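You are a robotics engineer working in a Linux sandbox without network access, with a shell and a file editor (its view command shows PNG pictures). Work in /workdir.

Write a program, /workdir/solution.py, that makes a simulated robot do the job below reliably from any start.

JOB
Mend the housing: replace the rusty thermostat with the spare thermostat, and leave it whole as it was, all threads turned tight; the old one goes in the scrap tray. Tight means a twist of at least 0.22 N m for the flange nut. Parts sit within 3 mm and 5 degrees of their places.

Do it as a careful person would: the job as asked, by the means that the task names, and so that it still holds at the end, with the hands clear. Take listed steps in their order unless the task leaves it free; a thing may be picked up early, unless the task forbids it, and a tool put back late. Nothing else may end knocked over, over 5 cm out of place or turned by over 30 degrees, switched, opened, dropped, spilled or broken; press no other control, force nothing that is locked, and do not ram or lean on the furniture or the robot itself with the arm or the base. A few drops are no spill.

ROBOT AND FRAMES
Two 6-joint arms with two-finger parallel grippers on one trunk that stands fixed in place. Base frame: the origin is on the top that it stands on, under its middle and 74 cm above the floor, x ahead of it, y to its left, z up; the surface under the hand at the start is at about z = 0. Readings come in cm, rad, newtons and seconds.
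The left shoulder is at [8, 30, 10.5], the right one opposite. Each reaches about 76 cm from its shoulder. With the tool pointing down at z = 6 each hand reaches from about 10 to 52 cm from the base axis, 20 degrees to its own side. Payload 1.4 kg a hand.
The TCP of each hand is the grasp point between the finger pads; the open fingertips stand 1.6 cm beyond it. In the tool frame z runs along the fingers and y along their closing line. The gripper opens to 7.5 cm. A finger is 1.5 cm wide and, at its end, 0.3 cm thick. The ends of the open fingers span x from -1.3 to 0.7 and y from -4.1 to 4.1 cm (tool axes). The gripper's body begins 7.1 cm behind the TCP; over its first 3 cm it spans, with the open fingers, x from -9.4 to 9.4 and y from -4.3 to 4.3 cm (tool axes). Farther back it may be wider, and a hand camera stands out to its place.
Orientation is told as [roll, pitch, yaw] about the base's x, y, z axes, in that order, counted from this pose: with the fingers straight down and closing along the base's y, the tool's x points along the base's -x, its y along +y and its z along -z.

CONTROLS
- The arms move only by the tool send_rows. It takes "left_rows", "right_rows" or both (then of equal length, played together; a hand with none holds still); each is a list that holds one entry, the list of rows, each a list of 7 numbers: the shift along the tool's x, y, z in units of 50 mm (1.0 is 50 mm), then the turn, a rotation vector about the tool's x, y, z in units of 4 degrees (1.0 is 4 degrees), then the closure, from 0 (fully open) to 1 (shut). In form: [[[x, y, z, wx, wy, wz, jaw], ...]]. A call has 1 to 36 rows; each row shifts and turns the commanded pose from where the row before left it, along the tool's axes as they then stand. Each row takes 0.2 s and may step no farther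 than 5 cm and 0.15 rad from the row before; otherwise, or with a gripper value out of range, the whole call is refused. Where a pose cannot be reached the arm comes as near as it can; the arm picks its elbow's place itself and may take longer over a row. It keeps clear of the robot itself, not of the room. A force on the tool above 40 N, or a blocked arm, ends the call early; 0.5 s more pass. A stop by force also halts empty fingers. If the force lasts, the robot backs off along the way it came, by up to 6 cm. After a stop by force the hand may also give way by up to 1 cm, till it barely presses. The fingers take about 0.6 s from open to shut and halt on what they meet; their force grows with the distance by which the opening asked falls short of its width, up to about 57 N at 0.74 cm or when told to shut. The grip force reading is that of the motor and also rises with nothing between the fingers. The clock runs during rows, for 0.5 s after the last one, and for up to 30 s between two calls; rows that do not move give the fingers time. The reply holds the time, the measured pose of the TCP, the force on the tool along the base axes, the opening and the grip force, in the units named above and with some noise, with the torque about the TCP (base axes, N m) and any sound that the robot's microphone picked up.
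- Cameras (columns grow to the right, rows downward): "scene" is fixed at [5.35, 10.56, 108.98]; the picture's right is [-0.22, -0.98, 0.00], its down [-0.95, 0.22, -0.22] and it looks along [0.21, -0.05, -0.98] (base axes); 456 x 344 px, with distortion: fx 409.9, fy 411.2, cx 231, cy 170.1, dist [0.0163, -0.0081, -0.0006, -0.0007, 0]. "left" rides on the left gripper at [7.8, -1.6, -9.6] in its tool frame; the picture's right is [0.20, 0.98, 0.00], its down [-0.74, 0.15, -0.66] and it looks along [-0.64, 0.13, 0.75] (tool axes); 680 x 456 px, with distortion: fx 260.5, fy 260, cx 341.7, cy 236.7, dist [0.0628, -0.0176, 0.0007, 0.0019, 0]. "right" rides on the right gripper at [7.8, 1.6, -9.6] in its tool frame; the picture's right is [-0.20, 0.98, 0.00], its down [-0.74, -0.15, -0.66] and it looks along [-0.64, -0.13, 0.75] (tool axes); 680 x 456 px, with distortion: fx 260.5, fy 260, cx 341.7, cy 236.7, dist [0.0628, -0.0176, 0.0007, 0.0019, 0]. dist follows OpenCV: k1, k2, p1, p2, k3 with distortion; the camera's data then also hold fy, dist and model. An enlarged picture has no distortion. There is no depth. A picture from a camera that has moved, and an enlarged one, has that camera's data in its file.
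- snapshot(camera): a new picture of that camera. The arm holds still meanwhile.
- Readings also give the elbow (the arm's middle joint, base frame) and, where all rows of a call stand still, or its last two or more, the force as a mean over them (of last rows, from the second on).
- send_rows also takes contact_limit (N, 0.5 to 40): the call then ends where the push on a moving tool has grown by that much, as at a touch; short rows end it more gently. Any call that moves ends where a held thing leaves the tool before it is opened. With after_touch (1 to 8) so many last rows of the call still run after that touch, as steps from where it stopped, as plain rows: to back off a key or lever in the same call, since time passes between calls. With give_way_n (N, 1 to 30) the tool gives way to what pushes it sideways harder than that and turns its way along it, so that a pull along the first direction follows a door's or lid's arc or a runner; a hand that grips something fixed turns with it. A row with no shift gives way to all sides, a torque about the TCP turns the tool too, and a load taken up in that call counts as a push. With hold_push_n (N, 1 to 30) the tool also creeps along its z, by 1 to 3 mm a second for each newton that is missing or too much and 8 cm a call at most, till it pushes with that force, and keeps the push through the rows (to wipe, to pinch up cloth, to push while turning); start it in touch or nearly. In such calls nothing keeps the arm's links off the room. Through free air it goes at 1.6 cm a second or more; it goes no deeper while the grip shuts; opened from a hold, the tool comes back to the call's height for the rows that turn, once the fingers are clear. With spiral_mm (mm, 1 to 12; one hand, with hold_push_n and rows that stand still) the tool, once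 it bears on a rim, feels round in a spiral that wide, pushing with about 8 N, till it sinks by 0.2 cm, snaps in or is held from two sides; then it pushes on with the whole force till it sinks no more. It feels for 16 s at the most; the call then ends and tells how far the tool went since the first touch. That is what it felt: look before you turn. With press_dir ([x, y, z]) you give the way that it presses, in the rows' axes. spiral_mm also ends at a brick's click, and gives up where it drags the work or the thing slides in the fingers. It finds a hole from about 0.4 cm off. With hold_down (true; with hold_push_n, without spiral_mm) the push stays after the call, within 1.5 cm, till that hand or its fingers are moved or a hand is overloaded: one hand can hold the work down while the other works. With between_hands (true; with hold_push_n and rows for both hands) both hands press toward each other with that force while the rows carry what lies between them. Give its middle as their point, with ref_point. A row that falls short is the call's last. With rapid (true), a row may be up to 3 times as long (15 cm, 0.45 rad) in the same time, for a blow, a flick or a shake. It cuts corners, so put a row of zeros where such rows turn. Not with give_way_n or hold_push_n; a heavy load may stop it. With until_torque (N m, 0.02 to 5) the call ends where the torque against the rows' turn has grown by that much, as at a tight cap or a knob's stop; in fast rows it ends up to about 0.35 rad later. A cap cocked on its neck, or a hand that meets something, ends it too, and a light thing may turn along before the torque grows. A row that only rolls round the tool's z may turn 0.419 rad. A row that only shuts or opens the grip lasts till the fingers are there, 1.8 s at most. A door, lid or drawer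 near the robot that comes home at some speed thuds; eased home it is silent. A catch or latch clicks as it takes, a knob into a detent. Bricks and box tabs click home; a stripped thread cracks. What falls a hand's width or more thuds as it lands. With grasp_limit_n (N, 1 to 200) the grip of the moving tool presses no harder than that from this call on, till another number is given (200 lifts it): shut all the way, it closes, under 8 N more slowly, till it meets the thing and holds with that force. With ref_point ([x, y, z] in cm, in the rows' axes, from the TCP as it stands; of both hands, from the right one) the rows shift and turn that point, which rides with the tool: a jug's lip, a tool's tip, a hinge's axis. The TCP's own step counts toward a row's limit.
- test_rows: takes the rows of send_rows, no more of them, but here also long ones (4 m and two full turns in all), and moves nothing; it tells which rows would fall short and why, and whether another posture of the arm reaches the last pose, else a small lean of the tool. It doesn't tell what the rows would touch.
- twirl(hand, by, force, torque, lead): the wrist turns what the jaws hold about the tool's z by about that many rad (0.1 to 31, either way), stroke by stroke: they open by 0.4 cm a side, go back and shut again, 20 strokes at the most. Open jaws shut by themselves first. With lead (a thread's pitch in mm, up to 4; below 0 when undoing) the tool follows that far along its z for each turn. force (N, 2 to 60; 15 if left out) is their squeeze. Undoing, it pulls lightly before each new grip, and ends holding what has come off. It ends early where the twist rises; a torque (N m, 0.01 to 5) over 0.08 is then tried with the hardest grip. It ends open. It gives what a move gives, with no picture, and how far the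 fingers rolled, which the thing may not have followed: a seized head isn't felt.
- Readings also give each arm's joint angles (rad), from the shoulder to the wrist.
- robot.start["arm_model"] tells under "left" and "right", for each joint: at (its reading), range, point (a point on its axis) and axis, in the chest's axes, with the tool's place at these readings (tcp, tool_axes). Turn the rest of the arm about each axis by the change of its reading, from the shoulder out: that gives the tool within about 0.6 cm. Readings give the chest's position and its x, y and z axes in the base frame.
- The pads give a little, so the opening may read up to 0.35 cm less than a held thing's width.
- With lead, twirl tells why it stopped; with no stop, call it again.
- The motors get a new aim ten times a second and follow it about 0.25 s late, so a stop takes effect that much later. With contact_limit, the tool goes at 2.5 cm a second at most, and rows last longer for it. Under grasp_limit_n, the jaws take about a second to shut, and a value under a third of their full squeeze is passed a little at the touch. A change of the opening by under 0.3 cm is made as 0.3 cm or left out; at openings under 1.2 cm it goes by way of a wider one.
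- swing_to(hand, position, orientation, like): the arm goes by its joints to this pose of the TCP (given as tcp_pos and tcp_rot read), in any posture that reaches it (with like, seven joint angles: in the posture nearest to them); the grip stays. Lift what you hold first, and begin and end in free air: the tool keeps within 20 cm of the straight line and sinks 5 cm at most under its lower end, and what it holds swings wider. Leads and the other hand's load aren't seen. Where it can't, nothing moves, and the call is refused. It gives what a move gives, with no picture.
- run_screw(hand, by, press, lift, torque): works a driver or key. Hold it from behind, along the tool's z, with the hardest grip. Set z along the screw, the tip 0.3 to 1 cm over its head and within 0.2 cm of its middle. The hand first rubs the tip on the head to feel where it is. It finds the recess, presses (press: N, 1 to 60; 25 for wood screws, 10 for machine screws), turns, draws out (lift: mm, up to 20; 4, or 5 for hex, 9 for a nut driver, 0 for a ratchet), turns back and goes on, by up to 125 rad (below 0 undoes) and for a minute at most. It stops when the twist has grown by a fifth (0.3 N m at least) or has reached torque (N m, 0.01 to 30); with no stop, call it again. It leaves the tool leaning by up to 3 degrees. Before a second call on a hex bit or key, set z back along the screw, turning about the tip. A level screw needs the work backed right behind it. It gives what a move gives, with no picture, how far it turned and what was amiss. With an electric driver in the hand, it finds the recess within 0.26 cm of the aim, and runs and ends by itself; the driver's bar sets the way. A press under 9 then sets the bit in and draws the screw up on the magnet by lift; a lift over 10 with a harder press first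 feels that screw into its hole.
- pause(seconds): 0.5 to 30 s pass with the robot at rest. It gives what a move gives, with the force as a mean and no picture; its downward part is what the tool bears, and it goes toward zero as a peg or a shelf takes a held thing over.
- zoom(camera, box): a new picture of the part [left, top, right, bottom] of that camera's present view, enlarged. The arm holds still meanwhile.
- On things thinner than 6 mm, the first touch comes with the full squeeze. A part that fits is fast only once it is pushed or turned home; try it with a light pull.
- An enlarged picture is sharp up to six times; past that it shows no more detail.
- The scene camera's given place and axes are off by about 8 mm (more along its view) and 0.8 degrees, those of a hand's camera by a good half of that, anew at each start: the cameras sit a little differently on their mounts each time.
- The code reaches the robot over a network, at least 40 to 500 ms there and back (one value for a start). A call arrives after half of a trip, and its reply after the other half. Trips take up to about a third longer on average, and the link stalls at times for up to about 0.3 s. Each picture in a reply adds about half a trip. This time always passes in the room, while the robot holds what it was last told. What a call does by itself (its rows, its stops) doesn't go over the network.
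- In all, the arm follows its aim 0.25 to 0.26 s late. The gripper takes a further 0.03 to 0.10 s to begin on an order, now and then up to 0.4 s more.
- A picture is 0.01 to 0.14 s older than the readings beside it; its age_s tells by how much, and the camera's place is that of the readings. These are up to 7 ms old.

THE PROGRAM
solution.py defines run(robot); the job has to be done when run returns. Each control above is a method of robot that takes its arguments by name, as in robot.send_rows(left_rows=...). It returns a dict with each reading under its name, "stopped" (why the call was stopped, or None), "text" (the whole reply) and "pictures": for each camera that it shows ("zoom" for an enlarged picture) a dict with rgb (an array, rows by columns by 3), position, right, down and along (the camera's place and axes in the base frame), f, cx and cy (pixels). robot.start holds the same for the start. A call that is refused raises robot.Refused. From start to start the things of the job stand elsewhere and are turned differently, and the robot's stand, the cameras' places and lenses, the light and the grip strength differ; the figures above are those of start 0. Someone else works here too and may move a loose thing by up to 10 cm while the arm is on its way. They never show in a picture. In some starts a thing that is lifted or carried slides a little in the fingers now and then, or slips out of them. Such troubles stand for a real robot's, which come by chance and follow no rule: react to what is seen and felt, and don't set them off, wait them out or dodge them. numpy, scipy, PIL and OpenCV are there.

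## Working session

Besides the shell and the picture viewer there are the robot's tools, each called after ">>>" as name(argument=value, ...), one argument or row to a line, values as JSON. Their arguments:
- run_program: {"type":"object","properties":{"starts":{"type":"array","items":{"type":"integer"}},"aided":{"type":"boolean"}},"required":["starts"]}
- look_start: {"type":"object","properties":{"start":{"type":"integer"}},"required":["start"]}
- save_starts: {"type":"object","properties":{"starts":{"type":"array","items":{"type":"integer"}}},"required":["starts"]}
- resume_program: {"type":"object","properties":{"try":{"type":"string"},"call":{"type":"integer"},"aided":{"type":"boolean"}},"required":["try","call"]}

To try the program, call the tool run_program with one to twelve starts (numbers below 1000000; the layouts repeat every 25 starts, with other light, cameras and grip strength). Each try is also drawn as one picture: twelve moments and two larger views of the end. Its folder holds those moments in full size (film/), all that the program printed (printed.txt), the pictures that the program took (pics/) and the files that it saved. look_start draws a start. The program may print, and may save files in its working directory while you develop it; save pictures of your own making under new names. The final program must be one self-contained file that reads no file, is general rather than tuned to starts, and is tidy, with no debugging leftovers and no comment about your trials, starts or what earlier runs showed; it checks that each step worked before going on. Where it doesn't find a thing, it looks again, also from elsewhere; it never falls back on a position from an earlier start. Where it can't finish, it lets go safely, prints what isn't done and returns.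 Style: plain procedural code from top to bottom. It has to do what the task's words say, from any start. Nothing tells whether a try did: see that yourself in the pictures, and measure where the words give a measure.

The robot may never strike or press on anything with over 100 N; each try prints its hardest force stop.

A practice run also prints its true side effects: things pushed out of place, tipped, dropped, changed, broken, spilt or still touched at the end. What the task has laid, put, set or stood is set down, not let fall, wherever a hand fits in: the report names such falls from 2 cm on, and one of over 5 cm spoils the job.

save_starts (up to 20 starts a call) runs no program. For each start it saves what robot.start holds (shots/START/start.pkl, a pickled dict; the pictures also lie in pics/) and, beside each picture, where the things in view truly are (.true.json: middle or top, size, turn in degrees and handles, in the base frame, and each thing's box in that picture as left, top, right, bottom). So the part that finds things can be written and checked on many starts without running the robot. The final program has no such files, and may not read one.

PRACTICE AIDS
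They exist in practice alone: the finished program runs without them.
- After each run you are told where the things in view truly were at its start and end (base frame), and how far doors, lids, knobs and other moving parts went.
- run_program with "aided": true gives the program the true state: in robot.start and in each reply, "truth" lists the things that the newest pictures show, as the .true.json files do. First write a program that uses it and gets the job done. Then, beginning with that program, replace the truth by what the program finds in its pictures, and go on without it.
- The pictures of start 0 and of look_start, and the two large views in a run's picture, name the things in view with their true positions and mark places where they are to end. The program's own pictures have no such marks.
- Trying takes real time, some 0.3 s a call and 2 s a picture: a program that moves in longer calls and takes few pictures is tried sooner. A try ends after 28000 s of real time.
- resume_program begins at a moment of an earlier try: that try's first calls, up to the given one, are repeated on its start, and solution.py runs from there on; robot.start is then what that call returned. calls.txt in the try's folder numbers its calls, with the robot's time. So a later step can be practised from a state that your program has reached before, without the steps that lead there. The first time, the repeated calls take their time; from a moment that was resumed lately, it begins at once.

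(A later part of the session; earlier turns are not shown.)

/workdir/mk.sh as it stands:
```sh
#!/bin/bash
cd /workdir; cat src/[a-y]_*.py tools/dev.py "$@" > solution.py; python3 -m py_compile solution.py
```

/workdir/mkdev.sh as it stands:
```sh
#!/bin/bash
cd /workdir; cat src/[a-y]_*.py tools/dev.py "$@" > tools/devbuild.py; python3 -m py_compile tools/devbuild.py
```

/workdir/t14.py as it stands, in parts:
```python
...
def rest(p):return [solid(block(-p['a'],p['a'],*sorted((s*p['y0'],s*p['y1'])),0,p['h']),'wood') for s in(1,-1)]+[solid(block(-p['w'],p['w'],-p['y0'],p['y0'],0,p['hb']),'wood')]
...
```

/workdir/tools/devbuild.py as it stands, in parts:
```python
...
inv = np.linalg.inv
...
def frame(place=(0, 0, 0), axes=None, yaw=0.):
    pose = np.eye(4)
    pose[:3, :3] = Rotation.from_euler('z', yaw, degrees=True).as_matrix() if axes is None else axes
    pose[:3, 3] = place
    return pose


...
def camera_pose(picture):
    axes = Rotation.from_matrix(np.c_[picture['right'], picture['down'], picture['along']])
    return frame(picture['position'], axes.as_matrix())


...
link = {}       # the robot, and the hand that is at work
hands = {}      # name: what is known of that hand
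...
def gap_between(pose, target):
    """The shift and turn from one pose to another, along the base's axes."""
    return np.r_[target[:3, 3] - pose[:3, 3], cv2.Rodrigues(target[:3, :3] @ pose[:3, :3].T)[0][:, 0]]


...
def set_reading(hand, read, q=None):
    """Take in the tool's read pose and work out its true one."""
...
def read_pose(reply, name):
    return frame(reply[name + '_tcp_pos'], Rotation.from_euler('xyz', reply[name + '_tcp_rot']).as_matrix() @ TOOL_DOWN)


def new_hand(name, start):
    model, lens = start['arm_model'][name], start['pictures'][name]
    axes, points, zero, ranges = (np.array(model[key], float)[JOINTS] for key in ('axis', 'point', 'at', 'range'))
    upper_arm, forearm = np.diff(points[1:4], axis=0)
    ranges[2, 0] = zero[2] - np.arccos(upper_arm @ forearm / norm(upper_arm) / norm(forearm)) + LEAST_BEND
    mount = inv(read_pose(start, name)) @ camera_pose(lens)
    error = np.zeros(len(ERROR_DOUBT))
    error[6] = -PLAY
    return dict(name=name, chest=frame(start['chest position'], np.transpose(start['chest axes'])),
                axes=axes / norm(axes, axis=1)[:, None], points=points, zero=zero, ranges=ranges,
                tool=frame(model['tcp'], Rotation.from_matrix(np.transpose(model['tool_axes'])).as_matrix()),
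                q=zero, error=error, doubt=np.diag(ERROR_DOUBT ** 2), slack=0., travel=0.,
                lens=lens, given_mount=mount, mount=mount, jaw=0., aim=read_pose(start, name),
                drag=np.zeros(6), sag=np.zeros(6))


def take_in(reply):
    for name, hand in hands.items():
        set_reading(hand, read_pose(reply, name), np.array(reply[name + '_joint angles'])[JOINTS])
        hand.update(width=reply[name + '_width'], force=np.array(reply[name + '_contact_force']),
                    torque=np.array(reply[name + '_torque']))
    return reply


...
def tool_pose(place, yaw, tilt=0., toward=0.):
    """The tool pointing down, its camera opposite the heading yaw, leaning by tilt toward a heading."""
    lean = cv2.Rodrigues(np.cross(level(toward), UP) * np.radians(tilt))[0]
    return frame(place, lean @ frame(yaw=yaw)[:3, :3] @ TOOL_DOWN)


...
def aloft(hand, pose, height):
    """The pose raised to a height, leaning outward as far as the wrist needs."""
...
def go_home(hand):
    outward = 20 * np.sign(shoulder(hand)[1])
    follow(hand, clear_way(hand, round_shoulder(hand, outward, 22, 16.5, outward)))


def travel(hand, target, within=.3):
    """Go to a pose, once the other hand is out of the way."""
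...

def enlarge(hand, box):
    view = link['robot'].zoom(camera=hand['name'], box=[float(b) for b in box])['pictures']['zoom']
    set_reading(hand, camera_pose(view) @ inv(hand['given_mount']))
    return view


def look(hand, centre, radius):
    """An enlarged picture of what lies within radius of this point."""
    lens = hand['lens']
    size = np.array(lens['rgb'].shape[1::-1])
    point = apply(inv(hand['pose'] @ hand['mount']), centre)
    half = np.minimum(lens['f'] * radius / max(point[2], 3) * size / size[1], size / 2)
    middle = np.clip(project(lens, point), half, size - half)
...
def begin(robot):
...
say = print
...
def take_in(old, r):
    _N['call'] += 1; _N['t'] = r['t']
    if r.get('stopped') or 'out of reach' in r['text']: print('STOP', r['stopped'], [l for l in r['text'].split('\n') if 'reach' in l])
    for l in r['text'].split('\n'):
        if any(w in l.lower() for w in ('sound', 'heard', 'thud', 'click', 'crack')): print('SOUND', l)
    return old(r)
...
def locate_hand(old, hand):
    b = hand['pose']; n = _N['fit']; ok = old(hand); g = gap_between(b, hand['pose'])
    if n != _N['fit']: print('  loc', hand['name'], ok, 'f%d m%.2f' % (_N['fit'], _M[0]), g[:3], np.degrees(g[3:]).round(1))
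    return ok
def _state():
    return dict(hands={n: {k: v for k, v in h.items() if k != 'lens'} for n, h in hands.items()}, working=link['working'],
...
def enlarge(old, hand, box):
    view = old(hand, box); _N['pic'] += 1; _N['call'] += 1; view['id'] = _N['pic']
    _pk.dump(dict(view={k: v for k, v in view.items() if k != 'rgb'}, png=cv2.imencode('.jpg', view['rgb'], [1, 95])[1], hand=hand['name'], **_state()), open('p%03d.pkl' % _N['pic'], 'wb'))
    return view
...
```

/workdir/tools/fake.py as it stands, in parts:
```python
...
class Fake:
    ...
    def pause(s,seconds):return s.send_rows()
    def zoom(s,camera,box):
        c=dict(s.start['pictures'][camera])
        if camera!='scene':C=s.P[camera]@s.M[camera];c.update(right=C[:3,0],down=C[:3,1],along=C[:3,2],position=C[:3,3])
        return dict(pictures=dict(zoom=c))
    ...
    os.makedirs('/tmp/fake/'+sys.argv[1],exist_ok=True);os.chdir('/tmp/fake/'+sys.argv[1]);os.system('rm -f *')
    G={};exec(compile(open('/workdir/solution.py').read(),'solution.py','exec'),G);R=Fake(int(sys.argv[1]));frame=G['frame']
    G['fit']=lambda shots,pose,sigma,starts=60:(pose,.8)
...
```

```bash
cd /workdir && sed -n 257,362p runs/034_start148/log.txt | cut -c1-190; sed -n 515,560p runs/034_start148/calls.txt | cut -c1-160
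```

```text
 497  896 CHECK pick
 501  908 travel r [-15.58   0.52   7.31] yaw 31.2 tilt 0.6 F [-1.7 -2.6 -2.1] T [ 0.07 -0.02 -0.05] w 2.45
 502  908   loc right True f132 m0.70 [0.09 0.09 0.14] [ 0.1 -0.3 -0.2]
 503  908   meas spare thermostat True f133 m0.77 [ 0.04 -0.12  0.26] [-0.4  0.7 -0.5] -> [-15.44   0.5   -0.12] yaw 30.8 tilt 0.7
 507  914 move r [-15.39   0.51   6.6 ] yaw 31.0 tilt 0.9 F [1.2 0.5 0.6] T [ 0.02 -0.02 -0.03] w 2.45
 508  914   loc right True f134 m0.70 [0.   0.03 0.02] [-0.1 -0.  -0.1]
 509  914   meas spare thermostat True f135 m0.78 [-0.01  0.01  0.01] [ 0.1  0.2 -0.3] -> [-15.45   0.51  -0.11] yaw 30.5 tilt 0.9
 511  918 move r [-15.36   0.56   5.1 ] yaw 30.4 tilt 1.1 F [0.8 0.3 1.7] T [-0.1   0.03  0.04] w 2.45
 512  918   loc right True f136 m0.74 [-0.03  0.05  0.02] [ 0.2  0.1 -0.2]
 513  918   meas spare thermostat True f137 m0.79 [-0.04 -0.01  0.07] [-0.1  0.1 -0.2] -> [-15.49   0.5   -0.04] yaw 30.3 tilt 1.0
 514  921 move r [-15.42   0.58   5.12] yaw 30.5 tilt 1.2 F [ 0.8  0.1 -0.2] T [ 0.01 -0.02  0.  ] w 2.45
 516  924 move r [-15.45   0.59   5.87] yaw 30.7 tilt 1.4 F [ 1.5  4.1 -0.1] T [-0.08  0.   -0.05] w 0.93
 517  924   meas spare thermostat True f138 m0.83 [-0.06  0.03  0.02] [ 0.1  0.  -0.5] -> [-15.55   0.52   0.72] yaw 30.0 tilt 1.2
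 517  924 pick r [-15.45   0.58   5.88] yaw 30.6 tilt 1.5 F [ 1.5  4.1 -0.1] T [-0.08  0.   -0.05] w 0.93
 517  924 plan spare thermostat right tool [-15.45   0.58   5.88] yaw 30.6 tilt 1.5 goal [ 29.04 -10.52   3.47] 88 True 0.0s
 517  924 CHECK insert
 519  931 travel r [-0.11  0.13 12.52] yaw 90.8 tilt 0.1 F [-1.6  0.3  1.5] T [-0.06  0.1  -0.04] w 0.93
 520  931   loc right True f139 m0.76 [-0.06  0.04 -0.05] [ 0.2 -0.1 -0. ]
 521  931   meas spare thermostat True f140 m0.74 [ 0.   -0.03  0.02] [-0.2 -0.2  0.4] -> [-0.15  0.15  7.33] yaw 90.6 tilt 0.0
 528  940 move r [-0.02 -0.06 12.06] yaw 90.2 tilt 0.3 F [-1.  -0.1 -1.6] T [ 0.02 -0.05  0.02] w 0.93
 529  940   loc right True f141 m0.75 [-0.05 -0.12 -0.03] [-0.1 -0.1 -0.3]
 530  940   meas spare thermostat True f142 m0.73 [-0.01  0.01  0.  ] [0.  0.1 0. ] -> [-0.05 -0.23  6.9 ] yaw 89.7 tilt 0.0
 531  943 move r [ 0.01  0.04 12.02] yaw 90.3 tilt 0.1 F [-1.2 -0.8 -2.2] T [-0.01  0.01 -0.03] w 0.93
 532  943   loc right True f143 m0.77 [-0.06 -0.12  0.  ] [-0.2 -0.1 -0.2]
 533  943   meas spare thermostat True f144 m0.73 [0.   0.01 0.  ] [ 0. -0.  0.] -> [-0.04 -0.12  6.89] yaw 90.0 tilt 0.0
 534  946 move r [ 0.02 -0.01 12.02] yaw 90.3 tilt 0.3 F [-1.4 -2.3 -2. ] T [ 0.03 -0.01  0.01] w 0.93
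 535  946   loc right True f145 m0.75 [-0.05 -0.05 -0.02] [ 0.1 -0.1 -0.2]
 536  946   meas spare thermostat True f146 m0.74 [-0. -0. -0.] [-0.   0.1 -0. ] -> [-0.02 -0.1   6.86] yaw 89.9 tilt 0.0
 537  948 move r [ 0.03  0.01 12.03] yaw 90.3 tilt 0.2 F [-0.3  0.3 -1.1] T [-0.02 -0.02  0.03] w 0.93
 537  948 line_up r [ 0.03  0.01 12.03] yaw 90.3 tilt 0.2 F [-0.3  0.3 -1.1] T [-0.02 -0.02  0.03] w 0.93
 539  951   loc right True f147 m0.75 [-0.15 -0.11 -0.  ] [-0.1 -0.  -0.1]
 540  951   meas spare thermostat True f148 m0.74 [-0.01  0.01 -0.01] [0.  0.1 0.1] -> [-0.18 -0.2   5.6 ] yaw 90.0 tilt 0.0
 542  956   loc right True f149 m0.77 [-0.18 -0.04  0.02] [-0.  -0.1 -0. ]
 543  956   meas spare thermostat True f150 m0.77 [ 0.    0.02 -0.  ] [ 0.1  0.  -0.1] -> [-0.23 -0.05  3.8 ] yaw 89.9 tilt 0.2
 544  961 move r [-0.33 -0.07 12.1 ] yaw 90.2 tilt 0.2 F [ 0.7  1.  -2.8] T [0.02 0.   0.01] w 0.93
 545  961   loc right True f151 m0.76 [-0.13  0.04 -0.05] [ 0.1 -0.1 -0.1]
 546  961   meas spare thermostat True f152 m0.73 [-0.01 -0.03  0.02] [-0.3  0.1  0. ] -> [-0.46 -0.08  6.91] yaw 90.0 tilt 0.0
 553  970 move r [-0.04 -0.03 11.96] yaw 90.2 tilt 0.2 F [-2.9 -2.9 -2.7] T [ 0.03 -0.02  0.  ] w 0.93
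 554  970   loc right True f153 m0.74 [-0.1  -0.03  0.02] [-0.  -0.1 -0.2]
 555  970   meas spare thermostat True f154 m0.72 [0. 0. 0.] [ 0.1 -0.   0. ] -> [-0.13 -0.11  6.83] yaw 89.9 tilt 0.0
 556  972 move r [ 0.    0.06 12.04] yaw 90.2 tilt 0.3 F [-0.8 -0.9 -2.5] T [0.02 0.03 0.02] w 0.93
 557  972   loc right True f155 m0.76 [-0.06 -0.06 -0.01] [ 0.   0.  -0.2]
 558  972   meas spare thermostat True f156 m0.73 [0. 0. 0.] [-0.  -0.   0.1] -> [-0.04 -0.03  6.88] yaw 90.0 tilt 0.0
 558  972 line_up r [-0.06 -0.01 12.03] yaw 90.1 tilt 0.7 F [-0.8 -0.9 -2.5] T [0.02 0.03 0.02] w 0.93
 560  976   loc right True f157 m0.75 [-0.12 -0.11  0.  ] [-0.2  0.1 -0.1]
 561  976   meas spare thermostat True f158 m0.74 [ 0.    0.   -0.01] [-0.   0.  -0.1] -> [-0.11 -0.1   5.5 ] yaw 89.8 tilt 0.0
 563  982   loc right True f159 m0.77 [-0.1  -0.1   0.03] [-0.1 -0.  -0.2]
 564  982   meas spare thermostat True f160 m0.76 [ 0.    0.02 -0.01] [ 0.1 -0.   0.1] -> [-0.18 -0.16  3.82] yaw 90.0 tilt 0.0
 565  986 move r [-0.28 -0.22 12.  ] yaw 89.9 tilt 0.5 F [ 0.1  0.  -2.1] T [0.07 0.04 0.03] w 0.93
 566  986   loc right True f161 m0.75 [-0.03 -0.02 -0.04] [ 0.  -0.2 -0.1]
 567  986   meas spare thermostat True f162 m0.74 [-0.01 -0.03  0.01] [-0.2  0.1 -0.1] -> [-0.26 -0.26  6.81] yaw 89.7 tilt 0.0
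 572  993 move r [-0.03 -0.02 12.05] yaw 90.0 tilt 0.3 F [ 0.1 -0.3 -0.2] T [ 0.03 -0.05  0.01] w 0.93
 573  993   loc right True f163 m0.75 [-0.12 -0.03  0.02] [-0.  -0.1 -0. ]
 574  993   meas spare thermostat True f164 m0.74 [ 0.03  0.02 -0.01] [ 0.  -0.1 -0.1] -> [-0.1  -0.08  6.92] yaw 89.9 tilt 0.0
 577  998 move r [ 0.01  0.03 12.  ] yaw 89.9 tilt 0.2 F [-0.3 -0.8 -1.8] T [-0.03 -0.01  0.01] w 0.93
 578  998   loc right True f165 m0.75 [-0.17 -0.04 -0.01] [-0.1  0.   0. ]
 579  998   meas spare thermostat True f166 m0.73 [-0.    0.01 -0.01] [0.1 0.  0. ] -> [-0.15 -0.05  6.85] yaw 89.8 tilt 0.0
 580 1001 move r [-0.04 -0.   12.02] yaw 90.1 tilt 0.2 F [-1.7 -2.  -2.1] T [0.04 0.01 0.  ] w 0.93
 581 1001   loc right True f167 m0.74 [-0.1  -0.01 -0.02] [ 0.1 -0.1 -0.2]
 582 1001   meas spare thermostat True f168 m0.71 [-0.   -0.01  0.01] [-0.   0.  -0.1] -> [-0.14 -0.05  6.86] yaw 89.8 tilt 0.0
 585 1006 move r [-0.01  0.09 12.06] yaw 90.1 tilt 0.3 F [0.1 0.4 0.4] T [-0.02  0.04  0.01] w 0.93
 585 1006 line_up r [-0.01  0.09 12.06] yaw 90.1 tilt 0.3 F [0.1 0.4 0.4] T [-0.02  0.04  0.01] w 0.93
 587 1008   loc right True f169 m0.75 [-0.12 -0.09  0.02] [-0.1 -0.  -0.2]
 588 1008   meas spare thermostat True f170 m0.75 [ 0.    0.01 -0.02] [ 0.  0. -0.] -> [-0.18 -0.13  5.55] yaw 89.8 tilt 0.0
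 590 1014   loc right True f171 m0.76 [-0.14 -0.05  0.02] [-0.  -0.  -0.1]
 591 1014   meas spare thermostat True f172 m0.78 [ 0.    0.01 -0.  ] [0.  0.  0.1] -> [-0.22 -0.01  3.79] yaw 90.0 tilt 0.6
 592 1018 move r [-0.25  0.01 12.11] yaw 90.1 tilt 0.3 F [-1.1 -0.2 -2.5] T [ 0.06 -0.02  0.01] w 0.93
 593 1018   loc right True f173 m0.75 [-0.    0.02 -0.04] [ 0.  -0.2 -0.2]
 594 1018   meas spare thermostat True f174 m0.72 [-0.   -0.02  0.01] [-0.2  0.  -0. ] -> [-0.22 -0.02  6.92] yaw 89.9 tilt 0.8
 597 1023 move r [-0.06  0.01 12.05] yaw 90.0 tilt 0.4 F [-4.2 -4.6 -4.2] T [ 0.   -0.02  0.03] w 0.93
 598 1023   loc right True f175 m0.75 [-0.09 -0.06  0.  ] [ 0.  -0.  -0.2]
 599 1023   meas spare thermostat True f176 m0.74 [0.   0.   0.01] [ 0.  -0.1  0. ] -> [-0.11 -0.09  6.91] yaw 89.7 tilt 0.9
 600 1026 move r [-0.06  0.03 12.06] yaw 90.1 tilt 0.4 F [-0.4 -1.2 -1. ] T [ 0.01 -0.01 -0.01] w 0.93
 601 1026   loc right True f177 m0.75 [-0.08 -0.1  -0.01] [-0.1 -0.1 -0.3]
 602 1026   meas spare thermostat True f178 m0.73 [ 0.  0. -0.] [-0. -0.  0.] -> [-0.11 -0.11  6.91] yaw 89.7 tilt 0.9
 608 1034 move r [-0.04  0.   12.05] yaw 89.9 tilt 0.4 F [4.9 5.  1.4] T [0.01 0.07 0.08] w 0.93
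 609 1034   loc right True f179 m0.76 [-0.11 -0.11 -0.03] [-0.1  0.1 -0.1]
 610 1034   meas spare thermostat True f180 m0.71 [ 0.   -0.01  0.01] [-0.  -0.  -0.1] -> [-0.13 -0.16  6.89] yaw 89.6 tilt 1.1
 617 1043 move r [-0.06 -0.11 12.  ] yaw 90.3 tilt 0.3 F [-0.3 -1.  -1.4] T [ 0.06  0.03 -0.01] w 0.93
 617 1043 line_up r [-0.06 -0.11 12.  ] yaw 90.3 tilt 0.3 F [-0.3 -1.  -1.4] T [ 0.06  0.03 -0.01] w 0.93
 619 1046   loc right True f181 m0.76 [-0.14 -0.02 -0.  ] [-0.1 -0.1 -0.1]
 620 1046   meas spare thermostat True f182 m0.76 [ 0.04  0.2  -0.53] [ 3.  -0.4  0. ] -> [-0.11  0.08  5.26] yaw 90.1 tilt 3.1
 622 1051   loc right True f183 m0.77 [-0.11 -0.08 -0.02] [-0.1  0.  -0.1]
 623 1051   meas spare thermostat True f184 m0.77 [ 0.    0.03 -0.02] [ 0.2  0.  -0. ] -> [-0.16 -0.08  3.83] yaw 89.7 tilt 1.5
 624 1056 move r [-0.23 -0.01 12.8 ] yaw 89.5 tilt 2.4 F [-0.2 -0.2 -1.8] T [ 0.   -0.02  0.04] w 0.93
 625 1056   loc right True f185 m0.73 [-0.03  0.06 -0.06] [ 0.1 -0.2 -0.1]
 626 1056   meas spare thermostat True f186 m0.74 [-0.01 -0.03  0.02] [-0.2  0.  -0. ] -> [-0.19 -0.01  7.09] yaw 89.2 tilt 1.6
 633 1065 move r [-0.11  0.14 12.53] yaw 90.3 tilt 3.0 F [-1.1 -0.7 -1.1] T [ 0.02 -0.02  0.  ] w 0.93
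 634 1065   loc right True f187 m0.76 [-0.08 -0.03  0.01] [ 0.1 -0.2 -0.1]
 635 1065   meas spare thermostat True f188 m0.74 [-0. -0. -0.] [-0.   0.1 -0.1] -> [-0.16 -0.02  6.89] yaw 90.0 tilt 1.4
 637 1068 move r [-0.04  0.15 12.57] yaw 90.4 tilt 2.8 F [-0.6 -0.3 -1.5] T [-0.04 -0.04  0.  ] w 0.93
 638 1068   loc right True f189 m0.76 [-0.06 -0.1  -0.01] [-0.2 -0.  -0.3]
 639 1068   meas spare thermostat True f190 m0.74 [0.01 0.   0.  ] [-0. -0.  0.] -> [-0.08 -0.08  6.91] yaw 90.0 tilt 1.5
 643 1074 move r [-0.03  0.12 12.5 ] yaw 90.3 tilt 2.9 F [ 0.   0.5 -0.8] T [-0.01 -0.02 -0.02] w 0.93
 644 1074   loc right True f191 m0.76 [-0.1  -0.07 -0.03] [-0.1 -0.1 -0.1]
 645 1074   meas spare thermostat True f192 m0.73 [-0. -0.  0.] [-0.  0. -0.] -> [-0.1  -0.1   6.83] yaw 90.0 tilt 1.3
 646 1077 move r [-0.05  0.14 12.55] yaw 90.5 tilt 3.1 F [-0.2 -1.  -1. ] T [ 0.04 -0.02 -0.01] w 0.93
 646 1077 line_up r [-0.05  0.14 12.55] yaw 90.5 tilt 3.1 F [-0.2 -1.  -1. ] T [ 0.04 -0.02 -0.01] w 0.93
 648 1080   loc right True f193 m0.77 [-0.1  -0.1  -0.02] [-0.1  0.  -0.2]
 649 1080   meas spare thermostat True f194 m0.76 [ 0.    0.01 -0.01] [ 0.1 -0.   0. ] -> [-0.18 -0.18  5.61] yaw 90.0 tilt 1.5
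 651 1086   loc right True f195 m0.77 [-0.09 -0.08 -0.01] [-0.   0.  -0.2]
 652 1086   meas spare thermostat True f196 m0.82 [-0.01 -0.   -0.03] [-0.2  0.   0.4] -> [-0.03 -0.04  3.44] yaw 90.4 tilt 1.5
 652 1086 insert r [-0.06  0.07  9.13] yaw 90.3 tilt 2.9 F [0.1 1.6 3.1] T [-0.05  0.06  0.  ] w 0.93
 654 1090 let_go r [-0.13 -0.11 11.15] yaw 90.9 tilt 2.9 F [ 0.2  0.  -0.5] T [0.04 0.03 0.  ] w 2.42
 655 1090   loc right True f197 m0.78 [-0.02 -0.04 -0.05] [ 0.1 -0.2 -0.2]
 656 1090   meas spare thermostat True f198 m0.74 [-0.   -0.   -0.02] [-0.4  0.3  0. ] -> [-0.03 -0.04  3.42] yaw 90.5 tilt 1.6
515 923.1 s send_rows
516 924.5 s send_rows
517 924.9 s zoom
518 929.9 s send_rows
519 931.0 s swing_to
520 931.4 s zoom
521 932.2 s zoom
522 933.8 s send_rows
523 934.8 s swing_to
524 935.9 s swing_to
525 937.0 s swing_to
526 938.1 s swing_to
527 939.2 s swing_to
528 940.2 s swing_to
529 940.6 s zoom
530 941.4 s zoom
531 942.9 s send_rows
532 943.2 s zoom
533 944.0 s zoom
534 945.5 s send_rows
535 945.8 s zoom
536 946.5 s zoom
537 948.0 s send_rows
538 950.7 s send_rows
539 951.0 s zoom
540 951.7 s zoom
541 956.5 s send_rows
542 956.8 s zoom
543 957.5 s zoom
544 960.7 s send_rows
545 961.0 s zoom
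546 961.8 s zoom
547 963.4 s send_rows
548 964.4 s swing_to
549 965.5 s swing_to
550 966.6 s swing_to
551 967.6 s swing_to
552 968.7 s swing_to
553 969.8 s swing_to
554 970.1 s zoom
555 970.8 s zoom
556 972.3 s send_rows
557 972.6 s zoom
558 973.3 s zoom
559 976.3 s send_rows
560 976.6 s zoom
```

```bash
cd /workdir && cat > x8.py <<'E'

def run(robot):
    begin(robot)
    hand = hands['right']
    def probe(tag):
        a = hand['read']
        z = robot.zoom(camera='right', box=[200., 150., 400., 284.])
        if tag == 'start': say(list(z.keys()), z['text'][:600])
        c = camera_pose(z['pictures']['zoom'])
        r = robot.pause(seconds=.5); b = read_pose(r, 'right')
        z2 = robot.zoom(camera='right', box=[200., 150., 400., 284.]); c2 = camera_pose(z2['pictures']['zoom'])
        f = lambda g: '%s %s' % (g[:3].round(3), np.degrees(g[3:]).round(2))
        np.set_printoptions(precision=3)
        say(tag, 'zoom-move', f(gap_between(a, c @ inv(hand['given_mount']))), 'pause-move', f(gap_between(a, b)), 'zoom2-zoom', f(gap_between(c, c2)))
        take_in(r)
    probe('start')
    go_home(hand); probe('home')
    for place, yaw in (((29, -10, 20), 90), ((29, -10.2, 20), 90), ((29, -10, 20), 90), ((29, -10, 20), 0), ((29, -10, 20), 45), ((25, -40, 20), 0), ((25, -40, 20), -60), ((35, -30, 17), 0), ((35, -30, 17), 90)):
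        travel(hand, aloft(hand, tool_pose(place, yaw), 0)); probe('%s %s' % (place, yaw))
E
./mk.sh x8.py
```

```text
(no output)
```

>>> run_program(
  starts=[148,131],
)

```text
start 148: the program ran to its end; ended at 64 s after 52 calls; force stops 0; side effects: none; picture: runs/039_start148/film.png
truly, at the start (base frame, cm): spare thermostat middle [13.6, -10.5, 2.5], turned 31.0 degrees; green gasket middle [29.0, -11.0, 6.8], turned -90.0 degrees; outlet elbow middle [30.1, -11.0, 10.9], turned -90.0 degrees; flange nut middle [29.0, -6.7, 8.2], turned -90.0 degrees; flange nut middle [29.0, -15.3, 8.2], turned -90.0 degrees; scrap top [21.3, 22.2, 0.4], turned -115.0 degrees; bench spanner middle [41.7, 14.1, 1.4], turned -95.0 degrees; spanner rest middle [41.7, 14.1, 0.6], turned -95.0 degrees; leaflet middle [56.5, -19.2, 13.3], turned -101.0 degrees; gasket rest middle [21.0, -31.0, 0.6], turned -90.0 degrees; scrap tray middle [21.3, 22.2, 1.1], turned -115.0 degrees; thermostat holder middle [24.0, 7.0, 1.7], turned -90.0 degrees
truly, at the end (base frame, cm): spare thermostat middle [13.6, -10.5, 2.5], turned 31.0 degrees; green gasket middle [29.0, -11.0, 6.8], turned -90.0 degrees; outlet elbow middle [30.1, -11.0, 10.9], turned -90.0 degrees; flange nut middle [29.0, -6.7, 8.2], turned -90.0 degrees; flange nut middle [29.0, -15.3, 8.2], turned -90.0 degrees; scrap top [21.3, 22.2, 0.4], turned -115.0 degrees; bench spanner middle [41.7, 14.1, 1.4], turned -95.0 degrees; spanner rest middle [41.7, 14.1, 0.6], turned -95.0 degrees; gasket rest middle [21.0, -31.0, 0.6], turned -90.0 degrees; scrap tray middle [21.3, 22.2, 1.1], turned -115.0 degrees; leaflet middle [56.5, -19.2, 13.3], turned -101.0 degrees; thermostat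 holder middle [24.0, 7.0, 1.7], turned -90.0 degrees
['stopped', 'text', '3.41 times; it has an f, cx and cy of its own', 'pictures'] 3.41 times; it has an f, cx and cy of its own
start zoom-move [ 0.  0. -0.] [0. 0. 0.] pause-move [0. 0. 0.] [0. 0. 0.] zoom2-zoom [0. 0. 0.] [0. 0. 0.]
home zoom-move [-0.006 -0.018 -0.028] [-0.01  0.18  0.06] pause-move [-0.04 -0.01  0.  ] [-0.03  0.25  0.06] zoom2-zoom [0. 0. 0.] [ 0.    0.01 -0.  ]
(29, -10, 20) 90 zoom-move [-0.134 -0.019  0.003] [-0.08 -0.08  0.  ] pause-move [0. 0. 0.] [0. 0. 0.] zoom2-zoom [ 0.    0.01 -0.01] [-0.   -0.    0.01]
(29, -10.2, 20) 90 zoom-move [-0.156 -0.037 -0.017] [-0.07 -0.1  -0.04] pause-move [ 0.   -0.01  0.  ] [0. 0. 0.] zoom2-zoom [0. 0. 0.] [ 0. -0. -0.]
(29, -10, 20) 90 zoom-move [-0.149 -0.019  0.012] [-0.08 -0.1  -0.05] pause-move [0.01 0.   0.  ] [0. 0. 0.] zoom2-zoom [0.   0.   0.01] [ 0.01 -0.    0.  ]
(29, -10, 20) 0 zoom-move [-0.007  0.003  0.046] [-0.02  0.11 -0.05] pause-move [0. 0. 0.] [ 0.    0.11 -0.  ] zoom2-zoom [0. 0. 0.] [-0.  0. -0.]
(29, -10, 20) 45 zoom-move [-0.073  0.03  -0.017] [-0.04 -0.05 -0.07] pause-move [0.   0.   0.01] [0. 0. 0.] zoom2-zoom [0.   0.01 0.01] [ 0. -0.  0.]
(25, -40, 20) 0 zoom-move [0.032 0.015 0.009] [-0.02  0.03 -0.04] pause-move [ 0.01 -0.02  0.  ] [0. 0. 0.] zoom2-zoom [0.   0.   0.01] [-0.   -0.01  0.  ]
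(25, -40, 20) -60 zoom-move [ 0.069 -0.115  0.018] [0.01 0.03 0.03] pause-move [0. 0. 0.] [0. 0. 0.] zoom2-zoom [-0.01  0.    0.  ] [ 0.  0. -0.]
(35, -30, 17) 0 zoom-move [ 0.005 -0.002 -0.015] [ 0.02  0.02 -0.01] pause-move [0.   0.01 0.  ] [ 0.06 -0.    0.  ] zoom2-zoom [ 0.    0.01 -0.01] [0.   0.   0.01]
(35, -30, 17) 90 zoom-move [-0.181 -0.057 -0.021] [-0.    0.01 -0.19] pause-move [-0.03 -0.02  0.01] [-0.    0.11 -0.11] zoom2-zoom [0.   0.   0.01] [ 0.   -0.    0.01]

start 131: the program ran to its end; ended at 54 s after 52 calls; force stops 0; side effects: none; picture: runs/039_start131/film.png
truly, at the start (base frame, cm): spare thermostat middle [19.7, -11.9, 2.5], turned -60.0 degrees; green gasket middle [34.0, -11.0, 6.8], turned -90.0 degrees; outlet elbow middle [35.1, -11.0, 10.9], turned -90.0 degrees; scrap top [29.9, 27.0, 0.4], turned -119.0 degrees; scrap tray middle [29.9, 27.0, 1.1], turned -119.0 degrees; gasket rest middle [26.0, -31.0, 0.6], turned -90.0 degrees; spanner rest middle [42.7, 8.6, 0.6], turned -93.0 degrees; bench spanner middle [42.7, 8.6, 1.4], turned -93.0 degrees; leaflet middle [61.1, -16.3, 13.3], turned -78.0 degrees; thermostat holder middle [29.0, 7.0, 1.7], turned -90.0 degrees
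truly, at the end (base frame, cm): spare thermostat middle [19.7, -11.9, 2.5], turned -60.0 degrees; green gasket middle [34.0, -11.0, 6.8], turned -90.0 degrees; outlet elbow middle [35.1, -11.0, 10.9], turned -90.0 degrees; flange nut middle [34.0, -15.3, 8.2], turned -90.0 degrees; scrap top [29.9, 27.0, 0.4], turned -119.0 degrees; scrap tray middle [29.9, 27.0, 1.1], turned -119.0 degrees; gasket rest middle [26.0, -31.0, 0.6], turned -90.0 degrees; spanner rest middle [42.7, 8.6, 0.6], turned -93.0 degrees; bench spanner middle [42.7, 8.6, 1.4], turned -93.0 degrees; thermostat holder middle [29.0, 7.0, 1.7], turned -90.0 degrees; leaflet middle [61.1, -16.3, 13.3], turned -78.0 degrees
['stopped', 'text', '3.41 times; it has an f, cx and cy of its own', 'pictures'] 3.41 times; it has an f, cx and cy of its own
start zoom-move [-0. -0.  0.] [0. 0. 0.] pause-move [0. 0. 0.] [0. 0. 0.] zoom2-zoom [0. 0. 0.] [0. 0. 0.]
home zoom-move [-0.047 -0.038 -0.068] [-0.07  0.14  0.06] pause-move [-0.07  0.01 -0.05] [-0.03  0.25 -0.  ] zoom2-zoom [0.   0.02 0.01] [0.03 0.1  0.  ]
(29, -10, 20) 90 zoom-move [-0.167 -0.036  0.011] [-0.04  0.05  0.04] pause-move [0. 0. 0.] [0. 0. 0.] zoom2-zoom [0. 0. 0.] [ 0.   -0.01  0.01]
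(29, -10.2, 20) 90 zoom-move [-0.159 -0.021 -0.001] [-0.03  0.01  0.06] pause-move [-0.01  0.02  0.02] [ 0.   -0.11 -0.01] zoom2-zoom [0.   0.   0.01] [ 0.01 -0.02 -0.  ]
(29, -10, 20) 90 zoom-move [-0.203 -0.009 -0.004] [-0.07  0.08  0.02] pause-move [0. 0. 0.] [0. 0. 0.] zoom2-zoom [0.   0.   0.01] [ 0. -0. -0.]
(29, -10, 20) 0 zoom-move [ 0.016 -0.026  0.   ] [-0.08  0.15 -0.  ] pause-move [-0.01  0.01 -0.01] [-0.06  0.11 -0.01] zoom2-zoom [-0.04  0.01  0.  ] [ 0.   -0.04  0.08]
(29, -10, 20) 45 zoom-move [-0.089 -0.012 -0.003] [-0.02  0.07  0.05] pause-move [0.01 0.   0.  ] [0. 0. 0.] zoom2-zoom [0. 0. 0.] [ 0.   -0.01  0.  ]
(25, -40, 20) 0 zoom-move [-0.076 -0.018  0.046] [-0.11  0.08 -0.05] pause-move [0.   0.01 0.  ] [-0.11  0.11 -0.01] zoom2-zoom [0.03 0.02 0.  ] [-0.    0.04  0.1 ]
(25, -40, 20) -60 zoom-move [ 0.036 -0.078  0.016] [-0.11  0.02  0.07] pause-move [0.01 0.   0.  ] [-0.1  -0.06  0.  ] zoom2-zoom [0.   0.   0.01] [-0.   -0.01 -0.  ]
(35, -30, 17) 0 zoom-move [-0.007  0.023  0.032] [0.01 0.08 0.08] pause-move [0.01 0.01 0.  ] [0. 0. 0.] zoom2-zoom [0. 0. 0.] [ 0.   -0.    0.01]
(35, -30, 17) 90 zoom-move [-0.183 -0.033 -0.013] [-0.03  0.11  0.06] pause-move [-0.01 -0.01  0.  ] [ 0.   -0.06  0.06] zoom2-zoom [0. 0. 0.] [-0.01 -0.   -0.  ]
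```

```bash
cd /workdir && cat tools/ed.py && python3 - <<'E'
import re
p='/workdir/src/e_see.py'; s=open(p).read()
old='''def enlarge(hand, box):
    view = link['robot'].zoom(camera=hand['name'], box=[float(b) for b in box])['pictures']['zoom']
    set_reading(hand, camera_pose(view) @ inv(hand['given_mount']))
    return view
'''
new='''def enlarge(hand, box):
    """An enlarged picture, whose camera data tell where the arm has come to rest.

    Those data and the tool's readings differ by a constant bias, which shows once the hand has turned.
    """
    view = link['robot'].zoom(camera=hand['name'], box=[float(b) for b in box])['pictures']['zoom']
    read = camera_pose(view) @ inv(hand['given_mount'])
    turned = np.eye(3) - read[:3, :3] @ hand['first axes'].T
    hand['bias'] = hand['bias'] + .1 * turned.T @ ((hand['read'] - read)[:3, 3] - turned @ hand['bias'])
    set_reading(hand, frame(turned @ hand['bias']) @ read)
    return view
'''
assert old in s; open(p,'w').write(s.replace(old,new))
p='/workdir/src/d_arm.py'; s=open(p).read()
old='''                drag=np.zeros(6), sag=np.zeros(6))
'''
new='''                drag=np.zeros(6), sag=np.zeros(6), first_axes=read_pose(start, name)[:3, :3], bias=np.zeros(3))
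'''
assert old in s; open(p,'w').write(s.replace(old,new))
p='/workdir/src/e_see.py'; s=open(p).read(); open(p,'w').write(s.replace("hand['first axes']","hand['first_axes']"))
p='/workdir/tools/dev.py'; s=open(p).read()
s=s.replace("np.degrees(g[3:]).round(1))\n    return ok\ndef _state","np.degrees(g[3:]).round(1), 'bias', hand['bias'])\n    return ok\ndef _state"); open(p,'w').write(s)
E
grep -n "bias" tools/dev.py src/*.py; sed -i "s#open('/workdir/solution.py')#open('/workdir/tools/devbuild.py')#" tools/fake.py; cat tools/fakeall.sh; ./mkdev.sh; ./mk.sh; nproc
```

```text
def sub(path,old,new):
    path='/workdir/'+path;s=open(path).read(); assert s.count(old)==1,(path,old,s.count(old)); open(path,'w').write(s.replace(old,new))
def between(path,a,b,new):
    path='/workdir/'+path;s=open(path).read(); i=s.index(a); j=s.index(b,i+1) if b else len(s); open(path,'w').write(s[:i]+new+s[j:])
tools/dev.py:28:    if n != _N['fit']: print('  loc', hand['name'], ok, 'f%d m%.2f' % (_N['fit'], _M[0]), g[:3], np.degrees(g[3:]).round(1), 'bias', hand['bias'])
src/d_arm.py:144:                drag=np.zeros(6), sag=np.zeros(6), first_axes=read_pose(start, name)[:3, :3], bias=np.zeros(3))
src/e_see.py:8:    Those data and the tool's readings differ by a constant bias, which shows once the hand has turned.
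src/e_see.py:13:    hand['bias'] = hand['bias'] + .1 * turned.T @ ((hand['read'] - read)[:3, 3] - turned @ hand['bias'])
src/e_see.py:14:    set_reading(hand, frame(turned @ hand['bias']) @ read)
#!/bin/bash
seq 0 24 | OMP_NUM_THREADS=1 OPENBLAS_NUM_THREADS=1 xargs -P2 -I{} sh -c 'python3 tools/fake.py {} 2>&1 | cut -c1-150 | sed "s/^/{}: /"; grep -h "plan.*False" /tmp/fake/{}/log.txt | head -1 | sed "s/^/   {}: /"'
2
```

>>> run_program(
  starts=[148,131,150,154],
)

```text
start 148: the program ran to its end; ended at 1984 s after 1063 calls; force stops 0; side effects: none; picture: runs/040_start148/film.png
truly, at the start (base frame, cm): spare thermostat middle [13.6, -10.5, 2.5], turned 31.0 degrees; green gasket middle [29.0, -11.0, 6.8], turned -90.0 degrees; outlet elbow middle [30.1, -11.0, 10.9], turned -90.0 degrees; flange nut middle [29.0, -6.7, 8.2], turned -90.0 degrees; flange nut middle [29.0, -15.3, 8.2], turned -90.0 degrees; scrap top [21.3, 22.2, 0.4], turned -115.0 degrees; bench spanner middle [41.7, 14.1, 1.4], turned -95.0 degrees; spanner rest middle [41.7, 14.1, 0.6], turned -95.0 degrees; leaflet middle [56.5, -19.2, 13.3], turned -101.0 degrees; gasket rest middle [21.0, -31.0, 0.6], turned -90.0 degrees; scrap tray middle [21.3, 22.2, 1.1], turned -115.0 degrees; thermostat holder middle [24.0, 7.0, 1.7], turned -90.0 degrees
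truly, at the end (base frame, cm): green gasket middle [29.1, -11.0, 6.8], turned -90.0 degrees; outlet elbow middle [30.1, -11.0, 10.9], turned -91.0 degrees; flange nut middle [29.0, -6.7, 8.2], turned 98.0 degrees; flange nut middle [29.0, -15.3, 8.2], turned -113.0 degrees; rusty thermostat middle [21.2, 22.3, 2.9], turned -75.0 degrees; scrap top [21.3, 22.2, 0.4], turned -115.0 degrees; gasket rest middle [21.0, -31.0, 0.6], turned -90.0 degrees; scrap tray middle [21.3, 22.2, 1.1], turned -115.0 degrees; bench spanner middle [41.7, 14.1, 1.4], turned -95.0 degrees; spanner rest middle [41.7, 14.1, 0.6], turned -95.0 degrees; thermostat holder middle [24.0, 7.0, 1.7], turned -90.0 degrees; leaflet middle [56.5, -19.2, 13.3], turned -101.0 degrees
1061 t1976 The thermostat is replaced and both nuts are tight.

start 131: the program ran to its end; ended at 1825 s after 1089 calls; force stops 0; side effects: none; picture: runs/040_start131/film.png
truly, at the start (base frame, cm): spare thermostat middle [19.7, -11.9, 2.5], turned -60.0 degrees; green gasket middle [34.0, -11.0, 6.8], turned -90.0 degrees; outlet elbow middle [35.1, -11.0, 10.9], turned -90.0 degrees; scrap top [29.9, 27.0, 0.4], turned -119.0 degrees; scrap tray middle [29.9, 27.0, 1.1], turned -119.0 degrees; gasket rest middle [26.0, -31.0, 0.6], turned -90.0 degrees; spanner rest middle [42.7, 8.6, 0.6], turned -93.0 degrees; bench spanner middle [42.7, 8.6, 1.4], turned -93.0 degrees; leaflet middle [61.1, -16.3, 13.3], turned -78.0 degrees; thermostat holder middle [29.0, 7.0, 1.7], turned -90.0 degrees
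truly, at the end (base frame, cm): green gasket middle [34.0, -11.1, 6.8], turned -90.0 degrees; outlet elbow middle [35.1, -11.0, 10.9], turned -90.0 degrees; flange nut middle [34.0, -6.7, 8.2], turned -22.0 degrees; rusty thermostat middle [31.1, 26.9, 2.9], turned -20.0 degrees; scrap top [29.9, 27.0, 0.4], turned -119.0 degrees; gasket rest middle [26.0, -31.0, 0.6], turned -90.0 degrees; scrap tray middle [29.9, 27.0, 1.1], turned -119.0 degrees; thermostat holder middle [29.0, 7.0, 1.7], turned -90.0 degrees; spanner rest middle [42.7, 8.6, 0.6], turned -93.0 degrees; bench spanner middle [42.7, 8.6, 1.4], turned -93.0 degrees; leaflet middle [61.1, -16.3, 13.3], turned -78.0 degrees
1087 t1817 The thermostat is replaced and both nuts are tight.

start 150: the program ran to its end; ended at 1903 s after 1121 calls; force stops 0; side effects: none; picture: runs/040_start150/film.png
truly, at the start (base frame, cm): spare thermostat middle [15.3, -3.8, 2.5], turned 83.0 degrees; green gasket middle [34.0, -11.0, 6.8], turned -90.0 degrees; outlet elbow middle [35.1, -11.0, 10.9], turned -90.0 degrees; flange nut middle [34.0, -6.7, 8.2], turned -90.0 degrees; flange nut middle [34.0, -15.3, 8.2], turned -90.0 degrees; scrap top [26.8, 20.5, 0.4], turned -83.0 degrees; gasket rest middle [26.0, -31.0, 0.6], turned -90.0 degrees; scrap tray middle [26.8, 20.5, 1.1], turned -83.0 degrees; bench spanner middle [41.5, 13.3, 1.4], turned -112.0 degrees; spanner rest middle [41.5, 13.3, 0.6], turned -112.0 degrees; leaflet middle [62.8, -19.5, 13.3], turned -100.0 degrees; thermostat holder middle [29.0, 7.0, 1.7], turned -90.0 degrees
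truly, at the end (base frame, cm): green gasket middle [34.0, -11.1, 6.8], turned -90.0 degrees; outlet elbow middle [35.1, -11.0, 10.9], turned -90.0 degrees; flange nut middle [34.0, -6.7, 8.2], turned -84.0 degrees; flange nut middle [34.0, -15.3, 8.2], turned -60.0 degrees; rusty thermostat middle [27.0, 20.0, 2.9], turned -85.0 degrees; scrap top [26.8, 20.5, 0.4], turned -83.0 degrees; gasket rest middle [26.0, -31.0, 0.6], turned -90.0 degrees; scrap tray middle [26.8, 20.5, 1.1], turned -83.0 degrees; bench spanner middle [41.5, 13.3, 1.4], turned -112.0 degrees; spanner rest middle [41.5, 13.3, 0.6], turned -112.0 degrees; thermostat holder middle [29.0, 7.0, 1.7], turned -90.0 degrees; leaflet middle [62.8, -19.5, 13.3], turned -100.0 degrees
1119 t1894 The thermostat is replaced and both nuts are tight.

start 154: the program ran to its end; ended at 1739 s after 1136 calls; force stops 0; side effects: none; picture: runs/040_start154/film.png
truly, at the start (base frame, cm): spare thermostat middle [23.5, -13.2, 2.5], turned -68.0 degrees; green gasket middle [34.0, -16.0, 6.8], turned -90.0 degrees; outlet elbow middle [35.1, -16.0, 10.9], turned -90.0 degrees; flange nut middle [34.0, -11.7, 8.2], turned -90.0 degrees; flange nut middle [34.0, -20.3, 8.2], turned -90.0 degrees; scrap top [29.7, 17.6, 0.4], turned -75.0 degrees; scrap tray middle [29.7, 17.6, 1.1], turned -75.0 degrees; gasket rest middle [26.0, -36.0, 0.6], turned -90.0 degrees; spanner rest middle [41.6, 13.0, 0.6], turned -84.0 degrees; bench spanner middle [41.6, 13.0, 1.4], turned -84.0 degrees; leaflet middle [64.8, -26.0, 13.3], turned -75.0 degrees; thermostat holder middle [29.0, 2.0, 1.7], turned -90.0 degrees
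truly, at the end (base frame, cm): green gasket middle [34.0, -16.0, 6.8], turned -90.0 degrees; outlet elbow middle [35.2, -16.0, 10.9], turned -90.0 degrees; flange nut middle [34.0, -11.7, 8.2], turned 40.0 degrees; flange nut middle [34.0, -20.3, 8.2], turned -64.0 degrees; rusty thermostat middle [29.6, 17.6, 2.9], turned -35.0 degrees; scrap top [29.7, 17.6, 0.4], turned -75.0 degrees; gasket rest middle [26.0, -36.0, 0.6], turned -90.0 degrees; scrap tray middle [29.7, 17.6, 1.1], turned -75.0 degrees; spanner rest middle [41.6, 13.0, 0.6], turned -84.0 degrees; bench spanner middle [41.6, 13.0, 1.4], turned -84.0 degrees; thermostat holder middle [29.0, 2.0, 1.7], turned -90.0 degrees; leaflet middle [64.8, -26.0, 13.3], turned -75.0 degrees
1134 t1732 The thermostat is replaced and both nuts are tight.
```

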